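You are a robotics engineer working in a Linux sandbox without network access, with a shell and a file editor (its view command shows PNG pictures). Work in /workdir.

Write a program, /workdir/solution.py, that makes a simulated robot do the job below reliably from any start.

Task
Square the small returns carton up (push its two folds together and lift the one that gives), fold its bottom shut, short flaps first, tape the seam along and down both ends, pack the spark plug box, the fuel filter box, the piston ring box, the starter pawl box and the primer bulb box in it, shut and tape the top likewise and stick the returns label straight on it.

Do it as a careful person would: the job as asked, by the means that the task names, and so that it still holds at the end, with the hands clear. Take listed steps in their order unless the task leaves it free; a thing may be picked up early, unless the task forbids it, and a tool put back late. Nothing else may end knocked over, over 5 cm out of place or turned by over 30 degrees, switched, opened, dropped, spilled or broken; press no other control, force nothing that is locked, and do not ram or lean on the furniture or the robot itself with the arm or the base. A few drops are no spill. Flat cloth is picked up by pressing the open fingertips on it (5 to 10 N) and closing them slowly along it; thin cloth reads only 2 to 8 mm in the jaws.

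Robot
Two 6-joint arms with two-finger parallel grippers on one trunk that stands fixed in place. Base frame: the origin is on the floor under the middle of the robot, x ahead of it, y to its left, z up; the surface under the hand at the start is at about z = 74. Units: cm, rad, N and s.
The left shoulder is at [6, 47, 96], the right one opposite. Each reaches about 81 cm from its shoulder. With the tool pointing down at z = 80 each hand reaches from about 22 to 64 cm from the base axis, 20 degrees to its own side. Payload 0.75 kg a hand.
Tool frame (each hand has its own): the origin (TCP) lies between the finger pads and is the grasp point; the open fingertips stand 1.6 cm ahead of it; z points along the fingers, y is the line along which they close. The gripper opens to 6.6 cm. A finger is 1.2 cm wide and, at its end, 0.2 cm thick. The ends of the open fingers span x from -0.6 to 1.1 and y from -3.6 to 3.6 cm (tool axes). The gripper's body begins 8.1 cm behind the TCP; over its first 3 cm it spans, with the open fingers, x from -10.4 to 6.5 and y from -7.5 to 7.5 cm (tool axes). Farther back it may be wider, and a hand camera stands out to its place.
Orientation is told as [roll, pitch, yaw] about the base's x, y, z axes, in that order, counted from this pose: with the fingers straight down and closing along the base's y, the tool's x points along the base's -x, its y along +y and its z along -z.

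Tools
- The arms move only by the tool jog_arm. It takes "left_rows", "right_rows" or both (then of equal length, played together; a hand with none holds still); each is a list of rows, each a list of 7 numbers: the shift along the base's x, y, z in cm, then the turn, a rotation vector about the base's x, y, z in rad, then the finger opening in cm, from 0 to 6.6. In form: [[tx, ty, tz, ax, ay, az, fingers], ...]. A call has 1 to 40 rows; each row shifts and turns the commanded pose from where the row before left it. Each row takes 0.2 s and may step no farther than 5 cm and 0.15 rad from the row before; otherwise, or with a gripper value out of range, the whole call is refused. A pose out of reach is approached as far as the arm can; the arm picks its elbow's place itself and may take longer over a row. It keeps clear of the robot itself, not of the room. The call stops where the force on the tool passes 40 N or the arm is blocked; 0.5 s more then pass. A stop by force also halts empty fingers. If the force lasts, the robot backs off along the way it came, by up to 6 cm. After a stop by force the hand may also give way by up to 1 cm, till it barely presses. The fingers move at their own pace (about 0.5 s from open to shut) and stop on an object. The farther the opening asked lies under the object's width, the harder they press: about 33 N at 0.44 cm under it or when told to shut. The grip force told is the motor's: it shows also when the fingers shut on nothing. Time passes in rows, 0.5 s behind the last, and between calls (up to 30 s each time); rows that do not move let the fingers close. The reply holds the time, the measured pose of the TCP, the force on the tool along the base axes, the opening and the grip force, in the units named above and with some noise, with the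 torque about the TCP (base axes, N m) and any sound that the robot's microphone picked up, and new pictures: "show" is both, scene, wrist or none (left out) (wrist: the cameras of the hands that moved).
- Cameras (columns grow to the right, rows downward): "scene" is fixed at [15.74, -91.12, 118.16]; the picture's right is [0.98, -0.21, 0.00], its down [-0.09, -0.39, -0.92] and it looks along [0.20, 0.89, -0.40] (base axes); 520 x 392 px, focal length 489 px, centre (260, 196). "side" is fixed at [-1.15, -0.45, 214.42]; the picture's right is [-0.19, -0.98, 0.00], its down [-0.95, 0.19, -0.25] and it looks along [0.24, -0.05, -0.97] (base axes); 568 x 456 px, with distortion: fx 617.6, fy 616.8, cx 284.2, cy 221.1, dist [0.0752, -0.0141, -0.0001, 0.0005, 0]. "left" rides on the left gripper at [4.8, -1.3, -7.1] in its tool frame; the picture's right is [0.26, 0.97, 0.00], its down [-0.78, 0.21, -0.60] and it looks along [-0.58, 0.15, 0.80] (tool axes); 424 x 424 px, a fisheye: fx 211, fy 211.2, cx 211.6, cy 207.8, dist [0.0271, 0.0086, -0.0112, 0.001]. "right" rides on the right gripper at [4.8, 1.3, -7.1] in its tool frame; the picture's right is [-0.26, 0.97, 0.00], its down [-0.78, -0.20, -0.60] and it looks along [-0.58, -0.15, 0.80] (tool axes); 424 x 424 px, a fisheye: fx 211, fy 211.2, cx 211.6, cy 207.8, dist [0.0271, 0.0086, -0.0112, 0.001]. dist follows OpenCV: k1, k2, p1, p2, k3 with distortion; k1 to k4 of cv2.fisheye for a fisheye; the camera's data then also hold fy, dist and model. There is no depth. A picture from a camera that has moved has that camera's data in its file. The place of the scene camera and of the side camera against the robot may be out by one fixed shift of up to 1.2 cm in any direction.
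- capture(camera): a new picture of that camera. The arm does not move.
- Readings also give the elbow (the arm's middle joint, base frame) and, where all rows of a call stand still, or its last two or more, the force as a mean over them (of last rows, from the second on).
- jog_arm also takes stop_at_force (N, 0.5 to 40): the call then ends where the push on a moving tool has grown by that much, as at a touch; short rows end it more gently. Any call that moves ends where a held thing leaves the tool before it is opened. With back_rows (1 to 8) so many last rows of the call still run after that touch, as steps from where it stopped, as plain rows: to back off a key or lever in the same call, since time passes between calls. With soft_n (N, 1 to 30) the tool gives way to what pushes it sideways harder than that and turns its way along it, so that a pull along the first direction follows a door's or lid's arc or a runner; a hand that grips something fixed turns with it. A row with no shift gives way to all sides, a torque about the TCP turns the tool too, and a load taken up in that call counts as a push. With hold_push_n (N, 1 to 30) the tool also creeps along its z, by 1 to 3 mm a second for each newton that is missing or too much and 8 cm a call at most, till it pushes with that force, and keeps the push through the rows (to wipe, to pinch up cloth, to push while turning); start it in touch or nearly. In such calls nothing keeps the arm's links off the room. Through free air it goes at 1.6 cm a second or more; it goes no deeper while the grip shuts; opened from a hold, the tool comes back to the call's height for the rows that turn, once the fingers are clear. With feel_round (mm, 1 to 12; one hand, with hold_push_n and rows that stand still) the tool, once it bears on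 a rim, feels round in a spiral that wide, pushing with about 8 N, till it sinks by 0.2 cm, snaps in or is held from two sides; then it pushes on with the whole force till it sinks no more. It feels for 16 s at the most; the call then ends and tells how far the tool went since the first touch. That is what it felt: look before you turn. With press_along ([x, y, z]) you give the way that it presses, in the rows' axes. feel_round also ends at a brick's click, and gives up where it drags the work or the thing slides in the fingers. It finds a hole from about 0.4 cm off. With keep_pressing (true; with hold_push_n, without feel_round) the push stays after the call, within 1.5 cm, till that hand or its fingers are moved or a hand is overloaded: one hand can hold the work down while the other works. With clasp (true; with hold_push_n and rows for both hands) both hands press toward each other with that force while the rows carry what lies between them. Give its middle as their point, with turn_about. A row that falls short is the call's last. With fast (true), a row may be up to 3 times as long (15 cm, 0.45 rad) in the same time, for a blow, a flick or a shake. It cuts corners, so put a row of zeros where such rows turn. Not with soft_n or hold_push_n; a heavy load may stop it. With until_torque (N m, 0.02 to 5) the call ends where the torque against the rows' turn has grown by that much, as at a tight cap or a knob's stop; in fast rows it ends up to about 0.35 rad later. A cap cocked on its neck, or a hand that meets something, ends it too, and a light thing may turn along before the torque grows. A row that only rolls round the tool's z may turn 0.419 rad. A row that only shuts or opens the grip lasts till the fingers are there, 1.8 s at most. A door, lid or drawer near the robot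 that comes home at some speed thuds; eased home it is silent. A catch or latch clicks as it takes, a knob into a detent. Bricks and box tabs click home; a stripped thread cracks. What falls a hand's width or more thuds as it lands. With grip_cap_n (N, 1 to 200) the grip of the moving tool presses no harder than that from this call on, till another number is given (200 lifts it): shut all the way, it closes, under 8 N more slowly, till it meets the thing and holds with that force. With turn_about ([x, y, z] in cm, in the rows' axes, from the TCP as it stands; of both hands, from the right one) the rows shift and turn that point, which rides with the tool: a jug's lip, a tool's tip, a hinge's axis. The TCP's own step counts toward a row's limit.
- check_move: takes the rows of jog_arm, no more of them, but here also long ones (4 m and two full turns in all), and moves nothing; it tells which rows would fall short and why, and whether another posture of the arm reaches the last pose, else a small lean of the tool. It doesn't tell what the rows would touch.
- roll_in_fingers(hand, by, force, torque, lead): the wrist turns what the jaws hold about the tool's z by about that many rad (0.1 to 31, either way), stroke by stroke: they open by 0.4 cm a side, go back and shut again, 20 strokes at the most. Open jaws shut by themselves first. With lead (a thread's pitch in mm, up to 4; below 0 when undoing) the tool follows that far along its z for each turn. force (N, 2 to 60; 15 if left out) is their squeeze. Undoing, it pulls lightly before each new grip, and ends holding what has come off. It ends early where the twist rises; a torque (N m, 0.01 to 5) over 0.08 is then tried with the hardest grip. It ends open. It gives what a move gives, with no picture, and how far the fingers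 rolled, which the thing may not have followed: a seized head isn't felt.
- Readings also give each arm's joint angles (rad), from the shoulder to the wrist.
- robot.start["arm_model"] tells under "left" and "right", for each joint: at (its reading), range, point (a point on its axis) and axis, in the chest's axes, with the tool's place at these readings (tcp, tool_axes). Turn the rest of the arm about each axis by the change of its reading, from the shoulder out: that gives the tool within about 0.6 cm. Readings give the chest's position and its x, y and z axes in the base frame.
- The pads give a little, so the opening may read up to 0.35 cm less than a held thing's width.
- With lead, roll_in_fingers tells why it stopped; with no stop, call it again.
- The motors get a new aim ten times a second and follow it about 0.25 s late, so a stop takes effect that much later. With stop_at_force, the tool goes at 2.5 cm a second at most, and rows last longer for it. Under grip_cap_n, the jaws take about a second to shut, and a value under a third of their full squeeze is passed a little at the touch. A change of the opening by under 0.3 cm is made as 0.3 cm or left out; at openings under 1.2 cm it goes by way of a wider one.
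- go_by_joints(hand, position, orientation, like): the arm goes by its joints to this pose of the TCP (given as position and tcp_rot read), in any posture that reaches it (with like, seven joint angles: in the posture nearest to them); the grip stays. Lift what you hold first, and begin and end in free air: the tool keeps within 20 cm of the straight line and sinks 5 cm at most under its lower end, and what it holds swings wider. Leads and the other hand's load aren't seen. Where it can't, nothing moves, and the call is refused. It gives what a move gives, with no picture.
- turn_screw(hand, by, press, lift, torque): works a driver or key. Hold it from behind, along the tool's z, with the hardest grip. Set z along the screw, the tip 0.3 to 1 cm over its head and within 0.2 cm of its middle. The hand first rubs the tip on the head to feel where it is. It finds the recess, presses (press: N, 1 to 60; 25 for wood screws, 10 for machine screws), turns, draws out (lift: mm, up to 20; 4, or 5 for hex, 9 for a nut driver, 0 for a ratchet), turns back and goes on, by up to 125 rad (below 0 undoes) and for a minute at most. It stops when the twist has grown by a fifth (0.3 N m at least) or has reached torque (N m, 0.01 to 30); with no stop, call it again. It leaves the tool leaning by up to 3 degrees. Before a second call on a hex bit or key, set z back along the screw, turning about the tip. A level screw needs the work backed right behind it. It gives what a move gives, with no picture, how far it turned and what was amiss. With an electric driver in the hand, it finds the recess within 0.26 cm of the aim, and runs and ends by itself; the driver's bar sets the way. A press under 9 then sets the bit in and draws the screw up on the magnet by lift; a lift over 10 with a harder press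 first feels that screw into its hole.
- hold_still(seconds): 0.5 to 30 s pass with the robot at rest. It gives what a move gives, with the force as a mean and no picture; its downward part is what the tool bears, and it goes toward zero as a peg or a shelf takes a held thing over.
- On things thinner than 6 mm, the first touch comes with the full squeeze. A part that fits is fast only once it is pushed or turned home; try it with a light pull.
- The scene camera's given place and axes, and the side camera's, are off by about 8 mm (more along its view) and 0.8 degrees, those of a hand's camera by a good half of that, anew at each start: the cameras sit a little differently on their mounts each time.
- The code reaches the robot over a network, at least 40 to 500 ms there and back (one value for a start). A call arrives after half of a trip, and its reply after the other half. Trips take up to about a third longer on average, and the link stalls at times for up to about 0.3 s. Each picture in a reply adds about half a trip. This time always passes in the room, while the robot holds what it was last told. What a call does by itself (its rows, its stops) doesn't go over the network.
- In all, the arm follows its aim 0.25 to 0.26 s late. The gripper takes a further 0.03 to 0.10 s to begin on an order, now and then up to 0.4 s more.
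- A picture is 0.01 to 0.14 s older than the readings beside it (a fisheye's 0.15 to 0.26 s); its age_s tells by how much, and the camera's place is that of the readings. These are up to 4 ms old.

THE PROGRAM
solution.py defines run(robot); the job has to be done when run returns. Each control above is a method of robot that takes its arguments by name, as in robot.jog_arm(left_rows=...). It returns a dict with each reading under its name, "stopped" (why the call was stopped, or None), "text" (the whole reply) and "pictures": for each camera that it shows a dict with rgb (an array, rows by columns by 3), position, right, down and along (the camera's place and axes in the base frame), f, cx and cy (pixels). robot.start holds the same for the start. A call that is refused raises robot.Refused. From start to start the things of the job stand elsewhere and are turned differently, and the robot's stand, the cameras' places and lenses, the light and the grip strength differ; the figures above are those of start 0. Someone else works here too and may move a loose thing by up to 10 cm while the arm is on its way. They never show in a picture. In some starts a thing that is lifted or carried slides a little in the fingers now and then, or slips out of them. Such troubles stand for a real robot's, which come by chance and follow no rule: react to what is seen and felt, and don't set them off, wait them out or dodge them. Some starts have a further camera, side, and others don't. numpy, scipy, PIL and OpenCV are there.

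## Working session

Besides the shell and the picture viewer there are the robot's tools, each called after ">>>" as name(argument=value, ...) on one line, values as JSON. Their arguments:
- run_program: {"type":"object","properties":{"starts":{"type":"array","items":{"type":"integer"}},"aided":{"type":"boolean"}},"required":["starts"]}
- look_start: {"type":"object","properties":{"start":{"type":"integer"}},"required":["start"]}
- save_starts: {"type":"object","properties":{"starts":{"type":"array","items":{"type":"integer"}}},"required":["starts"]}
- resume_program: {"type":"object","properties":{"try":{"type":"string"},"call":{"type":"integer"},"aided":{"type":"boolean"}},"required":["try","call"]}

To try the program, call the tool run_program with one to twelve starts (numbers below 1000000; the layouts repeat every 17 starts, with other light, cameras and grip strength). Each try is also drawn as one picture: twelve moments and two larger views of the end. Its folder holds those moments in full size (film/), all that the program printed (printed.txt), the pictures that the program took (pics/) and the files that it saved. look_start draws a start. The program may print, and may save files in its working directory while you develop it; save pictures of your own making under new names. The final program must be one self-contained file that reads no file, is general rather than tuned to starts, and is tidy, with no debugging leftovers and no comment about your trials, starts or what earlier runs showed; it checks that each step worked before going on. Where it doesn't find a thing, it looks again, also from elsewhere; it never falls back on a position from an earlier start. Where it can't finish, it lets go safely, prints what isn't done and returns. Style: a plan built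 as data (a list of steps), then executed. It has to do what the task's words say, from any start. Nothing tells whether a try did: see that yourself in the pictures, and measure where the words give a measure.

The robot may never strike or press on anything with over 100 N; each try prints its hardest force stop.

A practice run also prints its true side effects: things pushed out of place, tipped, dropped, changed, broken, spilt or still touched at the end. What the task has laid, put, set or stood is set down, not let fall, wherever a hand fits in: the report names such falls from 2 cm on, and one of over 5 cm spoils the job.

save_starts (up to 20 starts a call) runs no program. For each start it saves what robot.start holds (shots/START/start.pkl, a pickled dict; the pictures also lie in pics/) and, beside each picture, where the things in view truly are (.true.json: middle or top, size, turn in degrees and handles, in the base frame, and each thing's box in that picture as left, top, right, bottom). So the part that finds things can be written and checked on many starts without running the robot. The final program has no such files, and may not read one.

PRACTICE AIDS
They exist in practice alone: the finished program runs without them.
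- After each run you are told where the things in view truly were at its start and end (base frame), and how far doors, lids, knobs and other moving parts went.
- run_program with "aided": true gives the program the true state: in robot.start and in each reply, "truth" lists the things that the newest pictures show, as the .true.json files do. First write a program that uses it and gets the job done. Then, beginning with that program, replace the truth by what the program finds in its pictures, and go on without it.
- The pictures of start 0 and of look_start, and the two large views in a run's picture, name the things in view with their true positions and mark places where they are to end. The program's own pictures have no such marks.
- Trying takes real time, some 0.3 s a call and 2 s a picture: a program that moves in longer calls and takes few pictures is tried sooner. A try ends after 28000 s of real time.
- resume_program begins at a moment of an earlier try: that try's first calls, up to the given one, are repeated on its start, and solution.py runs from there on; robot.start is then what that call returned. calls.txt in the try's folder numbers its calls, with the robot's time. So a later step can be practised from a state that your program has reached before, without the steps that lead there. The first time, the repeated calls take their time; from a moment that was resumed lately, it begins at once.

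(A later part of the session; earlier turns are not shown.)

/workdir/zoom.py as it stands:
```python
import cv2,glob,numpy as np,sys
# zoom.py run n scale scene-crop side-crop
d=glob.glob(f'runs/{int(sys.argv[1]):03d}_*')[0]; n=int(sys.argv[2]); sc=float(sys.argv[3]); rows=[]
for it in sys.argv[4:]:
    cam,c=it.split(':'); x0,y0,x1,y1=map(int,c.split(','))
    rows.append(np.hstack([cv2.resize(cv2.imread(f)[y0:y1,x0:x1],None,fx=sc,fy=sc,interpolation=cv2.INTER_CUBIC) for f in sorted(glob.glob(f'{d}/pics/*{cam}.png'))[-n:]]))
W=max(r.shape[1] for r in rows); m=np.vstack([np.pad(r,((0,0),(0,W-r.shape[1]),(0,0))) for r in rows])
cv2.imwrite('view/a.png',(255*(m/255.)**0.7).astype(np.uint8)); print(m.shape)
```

>>> resume_program(try="023_start0", call=170, aided=true)

```text
start 0: the program ran to its end; ended at 380 s after 23 calls; force stops 0; side effects: rt carton back bottom is still touched; rt carton front bottom is still touched; rt gun is still touched; picture: runs/024_start0/film.png
truly, at the start (base frame, cm): spark plug box middle [31.5, 33.1, 75.3], turned 164.0 degrees; small returns carton inside top [40.7, 3.6, 82.0], turned -96.0 degrees; fuel filter box middle [41.8, 29.2, 75.7], turned -172.0 degrees; piston ring box middle [31.1, -32.0, 75.0], turned -162.0 degrees; starter pawl box middle [32.7, -45.3, 75.2], turned -3.0 degrees; primer bulb box middle [44.4, -26.8, 75.6], turned -94.0 degrees; returns label middle [57.4, 33.2, 81.5], turned -53.0 degrees; small returns carton left bottom flap middle [37.0, 7.5, 75.0], turned to 0.0 degrees (shut 90.0, open 0.0); small returns carton back bottom flap middle [34.8, -10.9, 75.3], turned to 0.0 degrees (shut 90.0, open 0.0); small returns carton left wall middle [45.4, 6.7, 75.0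], turned to 2.0 degrees (shut 90.0, open 0.0); small returns carton right bottom flap middle [34.8, -14.4, 74.6], turned to -0.0 degrees (shut 90.0, open 0.0); small returns carton front bottom flap middle [36.2, 4.0, 74.4], turned to 0.0 degrees (shut 90.0, open 0.0); small returns carton back wall middle [43.6, -11.8, 75.3], turned to 178.0 degrees (shut 90.0, open 0.0); small returns carton right wall middle [43.3, -15.3, 74.6], turned to 2.0 degrees (shut 90.0, open 0.0); small returns carton left top flap middle [53.9, 5.8, 75.0], turned to 0.0 degrees (shut 90.0, open 0.0); label feeder middle [59.5, 34.8, 77.7], turned -53.0 degrees
truly, at the end (base frame, cm): small returns carton middle [35.0, -9.8, 86.8], turned -30.0 degrees; spark plug box middle [31.5, 33.1, 75.3], turned 164.0 degrees; small returns carton inside top [38.9, -3.2, 91.3], turned -30.0 degrees; fuel filter box middle [41.8, 29.2, 75.7], turned -172.0 degrees; piston ring box middle [31.1, -32.0, 75.0], turned -162.0 degrees; starter pawl box middle [32.7, -45.3, 75.2], turned -3.0 degrees; primer bulb box middle [44.4, -26.8, 75.6], turned -94.0 degrees; returns label middle [57.4, 33.2, 81.5], turned -53.0 degrees; small returns carton left bottom flap middle [32.7, 0.3, 91.3], turned to 93.4 degrees (shut 90.0, open 0.0); small returns carton left wall middle [29.5, 2.4, 86.8], turned to 87.4 degrees (shut 90.0, open 0.0); small returns carton front bottom flap middle [36.9, -6.5, 92.0], turned to 88.6 degrees (shut 90.0, open 0.0); small returns carton back bottom flap middle [41.4, -0.2, 91.9], turned to 90.3 degrees (shut 90.0, open 0.0); red tape gun middle [48.2, -8.3, 105.6], turned 146.0 degrees; small returns carton back wall middle [43.3, 3.1, 86.8], turned to 92.6 degrees (shut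 90.0, open 0.0); small returns carton right bottom flap middle [45.6, -6.9, 91.5], turned to 90.0 degrees (shut 90.0, open 0.0); small returns carton left top flap middle [29.5, 2.4, 78.3], turned to -0.0 degrees (shut 90.0, open 0.0)
truly, parts that move: small returns carton left bottom flap turns from 90 (shut) to 0 (open) degrees: 0 at the start, 0 to 93.5 on the way, 93.4 at the end; small returns carton back bottom flap turns from 90 (shut) to 0 (open) degrees: 0 at the start, 0 to 90.3 on the way, 90.3 at the end; small returns carton left wall turns from 90 (shut) to 0 (open) degrees: 2 at the start, 2 to 87.4 on the way, 87.4 at the end; small returns carton right bottom flap turns from 90 (shut) to 0 (open) degrees: -0 at the start, -0 to 90 on the way, 90 at the end; small returns carton front bottom flap turns from 90 (shut) to 0 (open) degrees: 0 at the start, 0 to 88.6 on the way, 88.6 at the end; small returns carton back wall turns from 90 (shut) to 0 (open) degrees: 178 at the start, 92.6 to 178 on the way, 92.6 at the end; small returns carton right wall turns from 90 (shut) to 0 (open) degrees: 2 at the start, 2 to 2 on the way, 2 at the end; small returns carton left top flap turns from 90 (shut) to 0 (open) degrees: 0 at the start, 0 to 0 on the way, -0 at the end
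resumed after tape0 00355.70_33_0_94_63_-18_105.pkl 00355.70_33_0_94_63_-18_105
#171 r[ 70.5 -19.1  94.4] e[-0.1 -0.1  0.1] r1 F[-8 -2 -1] o2.17  
   roller [ 51.2 -10.4  85.3] in carton [-14.    0.1   1.6] w az -121.6 el 1.0 in tool [-22.7  -3.3  -2.9] [-0.1 -0.9 -1.4]
#174 r[ 68.9 -18.8  94.5] e[ 0.3 -1.  -0.3] r2 F[12 -1 -6] o2.17  
#175 r[ 68.8 -18.6  97.4] e[ 0.2 -0.9 -0.4] r3 F[ 9 -1 -7] o2.17  
   CARTON#176 [39.1 -3.3 86.8] x az 149.5 el 0.0 z [   0    0 -100] angle 87.4 fb88 ft2 rb90 bb90 lb93 fit 0.08 
   roller [49.9 -9.7 87.7] in carton [-12.5  -0.   -0.8] w az -122.1 el -0.0 in tool [-22.8  -3.   -2.8] [ 0.5 -0.8 -2.1]
#178 r[ 68.9 -18.6 100.3] e[ 0.3 -0.8 -0.5] r2 F[ 2 -2 -7] o2.17  heard: rip
   CARTON#179 [39.1 -3.3 86.8] x az 149.5 el 0.0 z [   0    0 -100] angle 87.4 fb88 ft2 rb90 bb90 lb93 fit 0.08 
   roller [49.9 -9.7 90.6] in carton [-12.5  -0.   -3.8] w az -121.8 el 0.0 in tool [-22.7  -3.   -2.7] [ 0.5 -0.6 -2.2]
#181 r[ 59.4 -12.1 113.7] e[ 0.3 -0.  -0.6] r1 F[ 7  3 -4] o2.17  
   CARTON#182 [39.1 -3.3 86.8] x az 149.6 el 0.0 z [   0    0 -100] angle 87.4 fb88 ft2 rb90 bb90 lb93 fit 0.08 
   roller [48.4 -8.1 94.2] in carton [-10.3   0.6  -7.3] w az -122.0 el -0.2 in tool [-22.4  -3.3  -2.4] [-0.9 -0.1 -2.2]
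#184 r[ 59.  -12.2 112.9] e[-0.  -0.1  0.3] r1 F[1 0 0] o2.17  
   CARTON#185 [39.1 -3.3 86.8] x az 149.5 el 0.0 z [   0    0 -100] angle 87.4 fb88 ft2 rb90 bb90 lb93 fit 0.08 
   roller [47.8 -8.  93.4] in carton [-9.8  0.4 -6.6] w az -121.3 el -0.9 in tool [-22.4  -3.5  -2.6] [-0.4 -0.2 -1.7]
#187 r[ 54.   -9.1 113.6] e[ 0.2 -0.1  0.2] r1 F[ 6  2 -2] o2.17  
   CARTON#188 [39.1 -3.3 86.8] x az 149.5 el 0.0 z [   0    0 -100] angle 87.4 fb88 ft2 rb90 bb90 lb93 fit 0.08 
   roller [44.2 -5.7 93.4] in carton [-5.5  0.5 -6.6] w az -120.8 el -0.9 in tool [-22.3  -3.7  -2.6] [ 0.1 -0.4 -1.2]
#190 r[ 50.6  -7.  113.6] e[ 0.2 -0.   0.2] r1 F[ 6  4 -2] o2.17  heard: snap
   CARTON#191 [39.1 -3.3 86.8] x az 149.5 el 0.0 z [   0    0 -100] angle 87.4 fb88 ft2 rb90 bb90 lb93 fit 0.08 
   roller [40.9 -3.7 93.3] in carton [-1.7  0.6 -6.5] w az -120.5 el -1.0 in tool [-22.3  -3.6  -2.5] [ 0.8 -0.2 -1.6]
== tape1: call 193 t380
```

```bash
cd /workdir; python zoom.py 24 6 2.2 scene:260,80,370,210 side:240,90,350,220
```

```text
(572, 1452, 3)
```

View /workdir/view/a.png

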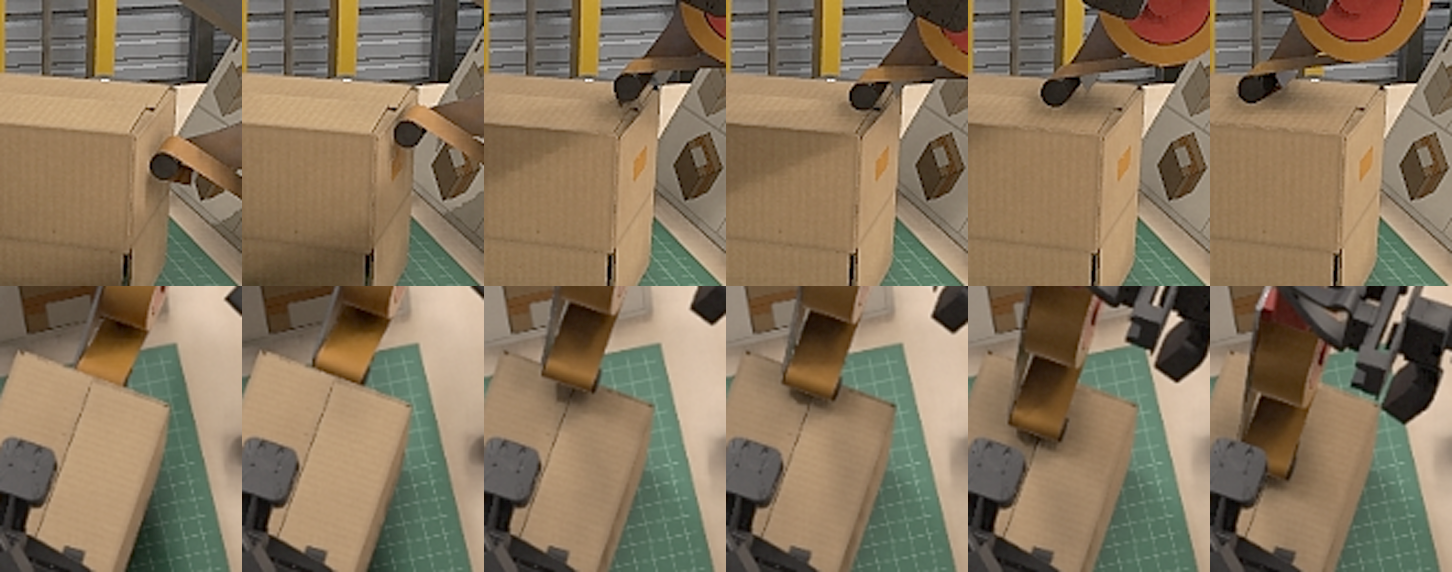

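```bash
cd /workdir && ls
```

```text
__pycache__
dev
mk.sh
mock.py
mont.py
pics
runs
shots
solution.py
src
start0
state
t1.py
t10.py
t11.py
t12.py
t13.py
t14.py
t2.py
t3.py
t4.py
t5.py
t6.py
t7.py
t8.py
t9.py
tools_sheet.py
view
zoom.py
```

```bash
cd /workdir && cat src/a_geometry.py src/b_arms.py src/c_carton.py
```

```text
import copy
import math

import cv2
import numpy as np
from scipy.optimize import least_squares, minimize
from scipy.spatial.transform import Rotation

# ---------------------------------------------------------------- geometry

EX, EY, EZ = np.eye(3)
TABLE, MAT = 74.0, 74.2


class Failed(Exception):
    """A step could not be done."""


def vec(*values):
    return np.array(values, float)


def norm(v):
    return float(np.linalg.norm(v))


def unit(v):
    return np.asarray(v, float) / norm(v)


def sind(deg):
    return math.sin(math.radians(deg))


def cosd(deg):
    return math.cos(math.radians(deg))


def wrap(deg, period=360):
    return (deg + period / 2) % period - period / 2


def heading(deg):
    return vec(cosd(deg), sind(deg), 0)


def azimuth(v):
    return math.degrees(math.atan2(v[1], v[0]))


def turned(rotvec):
    return Rotation.from_rotvec(rotvec).as_matrix()


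def rot(axis, deg):
    return turned(unit(axis) * math.radians(deg))


def rotvec(R):
    return Rotation.from_matrix(R).as_rotvec()


def tool(z, x=None, y=None):
    """Tool axes with the fingers along z and its x (camera side) or y (closing line) as near as can be to the one given."""
    z = unit(z)
    y = np.cross(z, x) if y is None else np.asarray(y, float)
    y = unit(y - z * (y @ z))
    return np.column_stack([np.cross(y, z), y, z])


def leaning(toward, deg):
    """The direction that points down and by so many degrees toward a level direction."""
    return -EZ * cosd(deg) + toward * sind(deg)


def between(a, b, t):
    return a[0] + (b[0] - a[0]) * t, turned(rotvec(b[1] @ a[1].T) * t) @ a[1]


class Solid:
    """A box with its middle, its axes (columns) and its size."""

    def __init__(self, middle, axes, size):
        self.p, self.R, self.half = np.asarray(middle, float), np.asarray(axes, float), np.asarray(size, float) / 2

    def distance(self, points):
        d = np.abs((points - self.p) @ self.R) - self.half
        return np.linalg.norm(np.maximum(d, 0), axis=-1) + np.minimum(d.max(-1), 0)

    def hides(self, eye, points, short=0.3):
        """Which of the points lie behind this box as seen from the eye."""
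        o, d = (eye - self.p) @ self.R, (points - eye) @ self.R
        d = np.where(np.abs(d) < 1e-9, 1e-9, d)
        a, b = (-self.half - o) / d, (self.half - o) / d
        enter, leave = np.minimum(a, b).max(-1), np.maximum(a, b).min(-1)
        return (enter < leave) & (leave > 0) & (enter < 1 - short / np.linalg.norm(d, axis=-1))


# ---------------------------------------------------------------- arms

HANDS = ('left', 'right')
SIDE = {'left': -1, 'right': 1}
OPEN = 6.6
UPPER, BEND, FORE, WRIST = math.hypot(30, 6), math.atan2(6, 30), 30.0, 20.0
LOW = vec(-3.05, -1.80, 0.06, -3.05, -1.82, -3.05)
HIGH = vec(3.05, 1.21, 3.08, 3.05, 2.18, 3.05)
FRICTION = np.radians([0.16, 0.48, 0.11, 0.17, 0.25, 0.14])  # how far each joint trails its aim
LOADED = np.radians([0, 0.082, 0.082, 0, 0, 0])  # and how much farther for each N m on it
SAG = np.radians([0, 0.188, 0.094, 0.5, 0.4, 0.9])  # how far each N m bends it
TIP = vec(0.3, 0, 1.6)  # the point between the fingertips, from the TCP: every pose below is that of this point
DOWN = np.diag([-1.0, 1.0, -1.0])


def about_z(a):
    c, s = math.cos(a), math.sin(a)
    return np.array([[c, -s, 0], [s, c, 0], [0, 0, 1.0]])


def about_y(a):
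    c, s = math.cos(a), math.sin(a)
    return np.array([[c, 0, s], [0, 1.0, 0], [-s, 0, c]])


def shoulder(hand):
    return vec(6, -47 * SIDE[hand], 96)


def links(hand, q):
    """Elbow, wrist and tool axes at these joint angles."""
    s = SIDE[hand]
    waist = about_z(s * q[0])
    elbow = shoulder(hand) + UPPER * (waist @ about_y(q[1] + BEND))[:, 2]
    fore = waist @ about_y(q[1] + q[2])
    return elbow, elbow + FORE * fore[:, 2], fore @ about_z(s * q[3]) @ about_y(q[4]) @ about_z(s * q[5])


def forward(hand, q):
    _, wrist, R = links(hand, q)
    return wrist + R @ (TIP + WRIST * EZ), R


def inverse(hand, p, R, near=None):
    """Joint angles for a pose, and the margin to the nearest limit (below zero: out of reach)."""
    s = SIDE[hand]
    w = p - R @ (TIP + WRIST * EZ) - shoulder(hand)
    spare = (UPPER + FORE - 0.6 - norm(w)) / 10
    d = min(max(norm(w), 5), UPPER + FORE - 0.3)
    waist = math.atan2(w[1], w[0])
    lean = math.atan2(math.hypot(w[0], w[1]), w[2])
    upper = lean - math.acos((UPPER ** 2 + d * d - FORE ** 2) / (2 * UPPER * d)) - BEND
    fore = lean + math.acos((FORE ** 2 + d * d - UPPER ** 2) / (2 * FORE * d))
    M = (about_z(waist) @ about_y(fore)).T @ R
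    pitch = math.acos(np.clip(M[2, 2], -1, 1))
    roll, spin = s * math.atan2(M[1, 2], M[0, 2]), s * math.atan2(M[2, 1], -M[2, 0])
    q = vec(s * waist, upper, fore - upper, roll, pitch, spin)
    if near is not None:
        flipped = vec(*q[:3], wrap(roll + math.pi, math.tau), -pitch, wrap(spin + math.pi, math.tau))
        q = min(q, flipped, key=lambda o: np.abs(o - near).sum())
    return q, min(spare, (q - LOW).min(), (HIGH - q).min())


def weight_moments(hand, q):
    """What the arm's own weight does to each joint, in N m."""
    s, top = SIDE[hand], shoulder(hand)
    elbow, wrist, R = links(hand, q)
    level = about_z(s * q[0])[:, 1]
    fore = (wrist - elbow) / FORE
    axes = (s * EZ, level, level, s * fore, rot(fore, s * math.degrees(q[3])) @ level, s * R[:, 2])
    masses = ((0.8, (top + elbow) / 2, 2), (0.85, (elbow + wrist) / 2, 3), (0.9, wrist + R @ vec(-1.5, 0, 9), 6))
    return vec(*(sum(np.cross(at - pivot, -0.098 * mass * EZ) @ axis for mass, at, last in masses if j < last)
                 for j, (pivot, axis) in enumerate(zip((top, top, elbow, elbow, wrist, wrist), axes))))


def hand_points(opening):
    """Points on the outside of a hand, in tool axes from the point between its fingertips."""
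    points = []
    for back in (0, 0.7, 1.5, 2.5, 3.5, 4.5, 5.5, 7.3, 9.2):
        half, thick = min(0.6 + 0.37 * back, 3.2), min(0.2 + 0.39 * back, 2.3)
        points += [(x * half, s * (opening / 2 + y * thick), -back) for x in (-1, 0, 1) for y in (0, 1) for s in (-1, 1)]
    points += [(x * (3.0 - 0.12 * abs(y)) - 0.3, y, z) for x in (-1, 0, 1) for y in np.linspace(-7.7, 7.7, 9) for z in (-9.4, -12.5)]
    points += [(x, y, z) for x, z in ((4, -8.6), (5.4, -8.1), (6.3, -9.3), (5.2, -10.6)) for y in (-2.2, 0, 2.2)]
    points += [(x, y, z) for x, z in ((-5.5, -13), (-7, -12), (-8.6, -11.2), (-10.2, -11.6), (-11.2, -13.8), (-7.5, -16)) for y in (-2.3, 0, 2.3)]
    points += [(x, y, z) for x in (-3, 2.6) for y in (-2.8, 2.8) for z in (-15, -18, -21.6, -24)]
    return np.array(points, float)


def clearance(pose, opening, solids, skip=0):
    """Least distance from a hand at this pose to the solids, leaving out so many cm of the fingers' ends."""
    points = hand_points(opening)
    points = pose[0] + points[-points[:, 2] >= skip] @ pose[1].T
    return min((s.distance(points).min() for s in solids), default=99.0)


class Arm:
    """One arm: its joint offsets, what it was last told, and where it truly is."""

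    def __init__(self, hand, reply):
        self.hand = hand
        self.offset = np.zeros(6)
        self.mount = np.zeros(6)
        self.bias = vec(0, 0, 0.8), turned(np.radians([-0.8 * SIDE[hand], -0.7, 0]))
        self.lead = np.zeros(6)
        self.grip = OPEN
        self.read(reply)
        self.rest()

    def read(self, reply):
        hand = self.hand
        R = Rotation.from_euler('xyz', reply[hand + '_tcp_rot']).as_matrix() @ DOWN
        self.told = np.array(reply[hand + '_position'], float) + R @ TIP, R
        self.joints = np.delete(np.array(reply[hand + '_joint angles'], float), 2)
        self.force = np.array(reply[hand + '_contact_force'], float)
        self.opening = reply[hand + '_opening']

    @property
    def pose(self):
        (p, R), (a, A), (b, B) = self.told, forward(self.hand, self.joints), forward(self.hand, self.joints + self.offset)
        return p + b - a, B @ A.T @ R

    @property
    def error(self):
        return self.pose[0] - self.aim[0]

    def rest(self):
        """Take the arm's aim to be where it is, as the robot does after a stop."""
        self.sent, self.aim, self.q = self.told, self.pose, self.joints + self.offset
        self.driven = self.q

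    def learn(self):
        """In free air, what is left between the aim and the hand is allowed for from now on."""
        self.bias = self.bias[0] + self.error, self.bias[1] @ self.aim[1].T @ self.pose[1]

    def row_to(self, q, grip):
        """The row that takes the hand to these true joint angles, with friction and sag allowed for, and whether it gets there."""
        self.aim, self.q, self.grip = forward(self.hand, q), q, grip
        driven = inverse(self.hand, self.aim[0] - self.bias[0], self.aim[1] @ self.bias[1].T, q)[0]
        moments = weight_moments(self.hand, q)
        band = 0.92 * (FRICTION + LOADED * np.abs(moments))
        self.lead, self.driven = np.clip(self.lead + 12 * (driven - self.driven), -band, band), driven
        p, R = forward(self.hand, np.clip(driven - self.offset + self.lead - SAG * moments, LOW, HIGH))
        tcp = self.sent[0] - self.sent[1] @ TIP
        shift, turn = p - R @ TIP - tcp, rotvec(R @ self.sent[1].T)
        share = min(1, 4.9 / (norm(shift) + 1e-9), 0.148 / (norm(turn) + 1e-9))
        R = turned(turn * share) @ self.sent[1]
        self.sent = tcp + shift * share + R @ TIP, R
        return [round(float(v), 5) for v in (*shift * share, *turn * share, grip)], share == 1


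class Hands:
    """Moves both arms along true poses."""

    def __init__(self, robot):
        self.robot = robot
        self.arms = {hand: Arm(hand, robot.start) for hand in HANDS}

    def __getitem__(self, hand):
        return self.arms[hand]

    def call(self, name, **arguments):
        reply = getattr(self.robot, name)(**arguments)
        if 'left_tcp_rot' in reply:
            for arm in self.arms.values():
                arm.read(reply)
        return reply

    def play(self, tracks, wait=0, **options):
        """Runs tracks (hand: list of joint angles with an opening, one a row); tells why it stopped, if it did."""
        rows, before = [], {hand: self[hand].q for hand in tracks}
        for k in range(max(map(len, tracks.values()))):
            goal = {hand: track[min(k, len(track) - 1)] for hand, track in tracks.items()}
            n = max(self.rows_between(hand, before[hand], q, 4.4, 0.13) for hand, (q, _) in goal.items())
            rows += [{hand: (before[hand] + (q - before[hand]) * (i + 1) / n, grip) for hand, (q, grip) in goal.items()} for i in range(n)]
            before = {hand: q for hand, (q, _) in goal.items()}
        rows += rows[-1:] * wait
        while rows:
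            part = {hand + '_rows': [] for hand in tracks}
            for _ in range(40):
                steps = {hand: self[hand].row_to(*rows[0][hand]) for hand in tracks}
                for hand, (row, _) in steps.items():
                    part[hand + '_rows'].append(row)
                if all(there for _, there in steps.values()):
                    rows.pop(0)
                if not rows:
                    break
            stopped = self.call('jog_arm', show='none', **part, **options)['stopped']
            if stopped:
                for hand in tracks:
                    self[hand].rest()
                return stopped
        return None

    @staticmethod
    def rows_between(hand, a, b, step, turn):
        poses = [forward(hand, a + (b - a) * t) for t in np.linspace(0, 1, 5)]
        longest = max(max(norm(u[0] - v[0]) / step, norm(rotvec(u[1] @ v[1].T)) / turn) for u, v in zip(poses, poses[1:]))
        return max(1, math.ceil(max(4 * longest, np.abs(b - a).max() / 0.25) - 1e-6))

    def move(self, step=3.0, turn=0.11, wait=0, **goals):
        """Straight lines through the waypoints (position, axes, opening) of each hand; what is left out stays."""
        paths = {hand: goals.pop(hand) for hand in HANDS if hand in goals}
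        paths = {hand: path if isinstance(path, list) else [path] for hand, path in paths.items()}
        at = {hand: (*self[hand].aim, self[hand].grip) for hand in paths}
        q = {hand: self[hand].q for hand in paths}
        tracks = {hand: [] for hand in paths}
        for k in range(max(map(len, paths.values()))):
            to = {}
            for hand, path in paths.items():
                point = (*path[min(k, len(path) - 1)], None, None, None)
                to[hand] = tuple(old if new is None else new for old, new in zip(at[hand], point))
            n = max(1, *(math.ceil(max(norm(to[h][0] - at[h][0]) / step, norm(rotvec(to[h][1] @ at[h][1].T)) / turn) - 1e-6) for h in paths))
            for hand in paths:
                for i in range(n):
                    q[hand] = self.solve(hand, between(at[hand], to[hand], (i + 1) / n), q[hand])
                    tracks[hand].append((q[hand], to[hand][2]))
            at = to
        return self.play(tracks, wait, **goals)

    def solve(self, hand, pose, near):
        q, margin = inverse(hand, *pose, near)
        if margin < -0.15 or np.abs(q - near).max() > 2.0:
            raise Failed('the %s hand cannot get there' % hand)
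        return q

    def swing(self, **goals):
        """A move through free air, evenly in all joints."""
        tracks = {hand: [(inverse(hand, *goal[:2])[0], goal[2] if len(goal) > 2 else self[hand].grip)] for hand, goal in goals.items()}
        stopped = self.play(tracks, 1)
        for hand in goals:
            self[hand].learn()
        return stopped

    def settle(self, tolerance=0.15, **goals):
        """A move that ends in free air, with what the soft joints leave over taken out."""
        hands = [hand for hand in HANDS if hand in goals]
        stopped = self.move(wait=1, **goals)
        for _ in range(3):
            hands = [hand for hand in hands if norm(self[hand].error) > tolerance]
            if stopped or not hands:
                break
            for hand in hands:
                self[hand].learn()
            stopped = self.move(wait=1, **{hand: () for hand in hands})
        return stopped


# ---------------------------------------------------------------- the carton

LONG, SHORT, BOARD = 22.0, 15.0, 0.35  # inside measures and the board's thickness
HINGE = {'long': 5.03, 'short': 4.68}  # from the middle to the flaps' hinges
FLAP = 7.55
RIM = HINGE['long'] + BOARD / 2
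WALLS = ('front', 'right', 'back', 'left')


class Carton:
    """The carton's middle, its axes (x along the front wall to its left, y from the front wall inward, z from bottom to top),
    the angle between the front and right walls (0 flat, 90 square) and each flap's angle (0 in line with its wall, 90 shut)."""

    def __init__(self, p, R, angle=90.0):
        self.p, self.R, self.angle = p, R, angle
        self.flaps = {(wall, end): 0.0 for wall in WALLS for end in (-1, 1)}

    def wall(self, name):
        """The middle of a wall's inner face, its outward normal, its level direction and its width."""
        long, short = self.R[:, 0], self.R @ vec(-cosd(self.angle), sind(self.angle), 0)
        along, across, width, depth = (long, short, LONG, SHORT) if name in ('front', 'back') else (short, long, SHORT, LONG)
        across = across * (1 if name in ('back', 'left') else -1)
        out = np.cross(self.R[:, 2], along)
        return self.p + across * depth / 2, out * np.sign(out @ across), along, width

    def flap(self, name, end, angle=None):
        """The middle of a flap's hinge, the way from it to the free edge, and the flap's outward normal."""
        middle, out, _, width = self.wall(name)
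        angle = self.flaps[name, end] if angle is None else angle
        up = end * self.R[:, 2]
        hinge = middle + out * BOARD / 2 + up * HINGE['long' if width == LONG else 'short']
        return hinge, up * cosd(angle) - out * sind(angle), out * cosd(angle) + up * sind(angle)

    def panels(self):
        solids = {}
        for name in WALLS:
            middle, out, along, width = self.wall(name)
            height = 2 * HINGE['long' if width == LONG else 'short']
            solids[name] = Solid(middle + out * BOARD / 2, np.column_stack([along, self.R[:, 2], out]), (width, height, BOARD))
            for end in (-1, 1):
                hinge, way, normal = self.flap(name, end)
                solids[name, end] = Solid(hinge + way * FLAP / 2, np.column_stack([along, way, normal]), (width - 0.5, FLAP, BOARD))
        return solids
```

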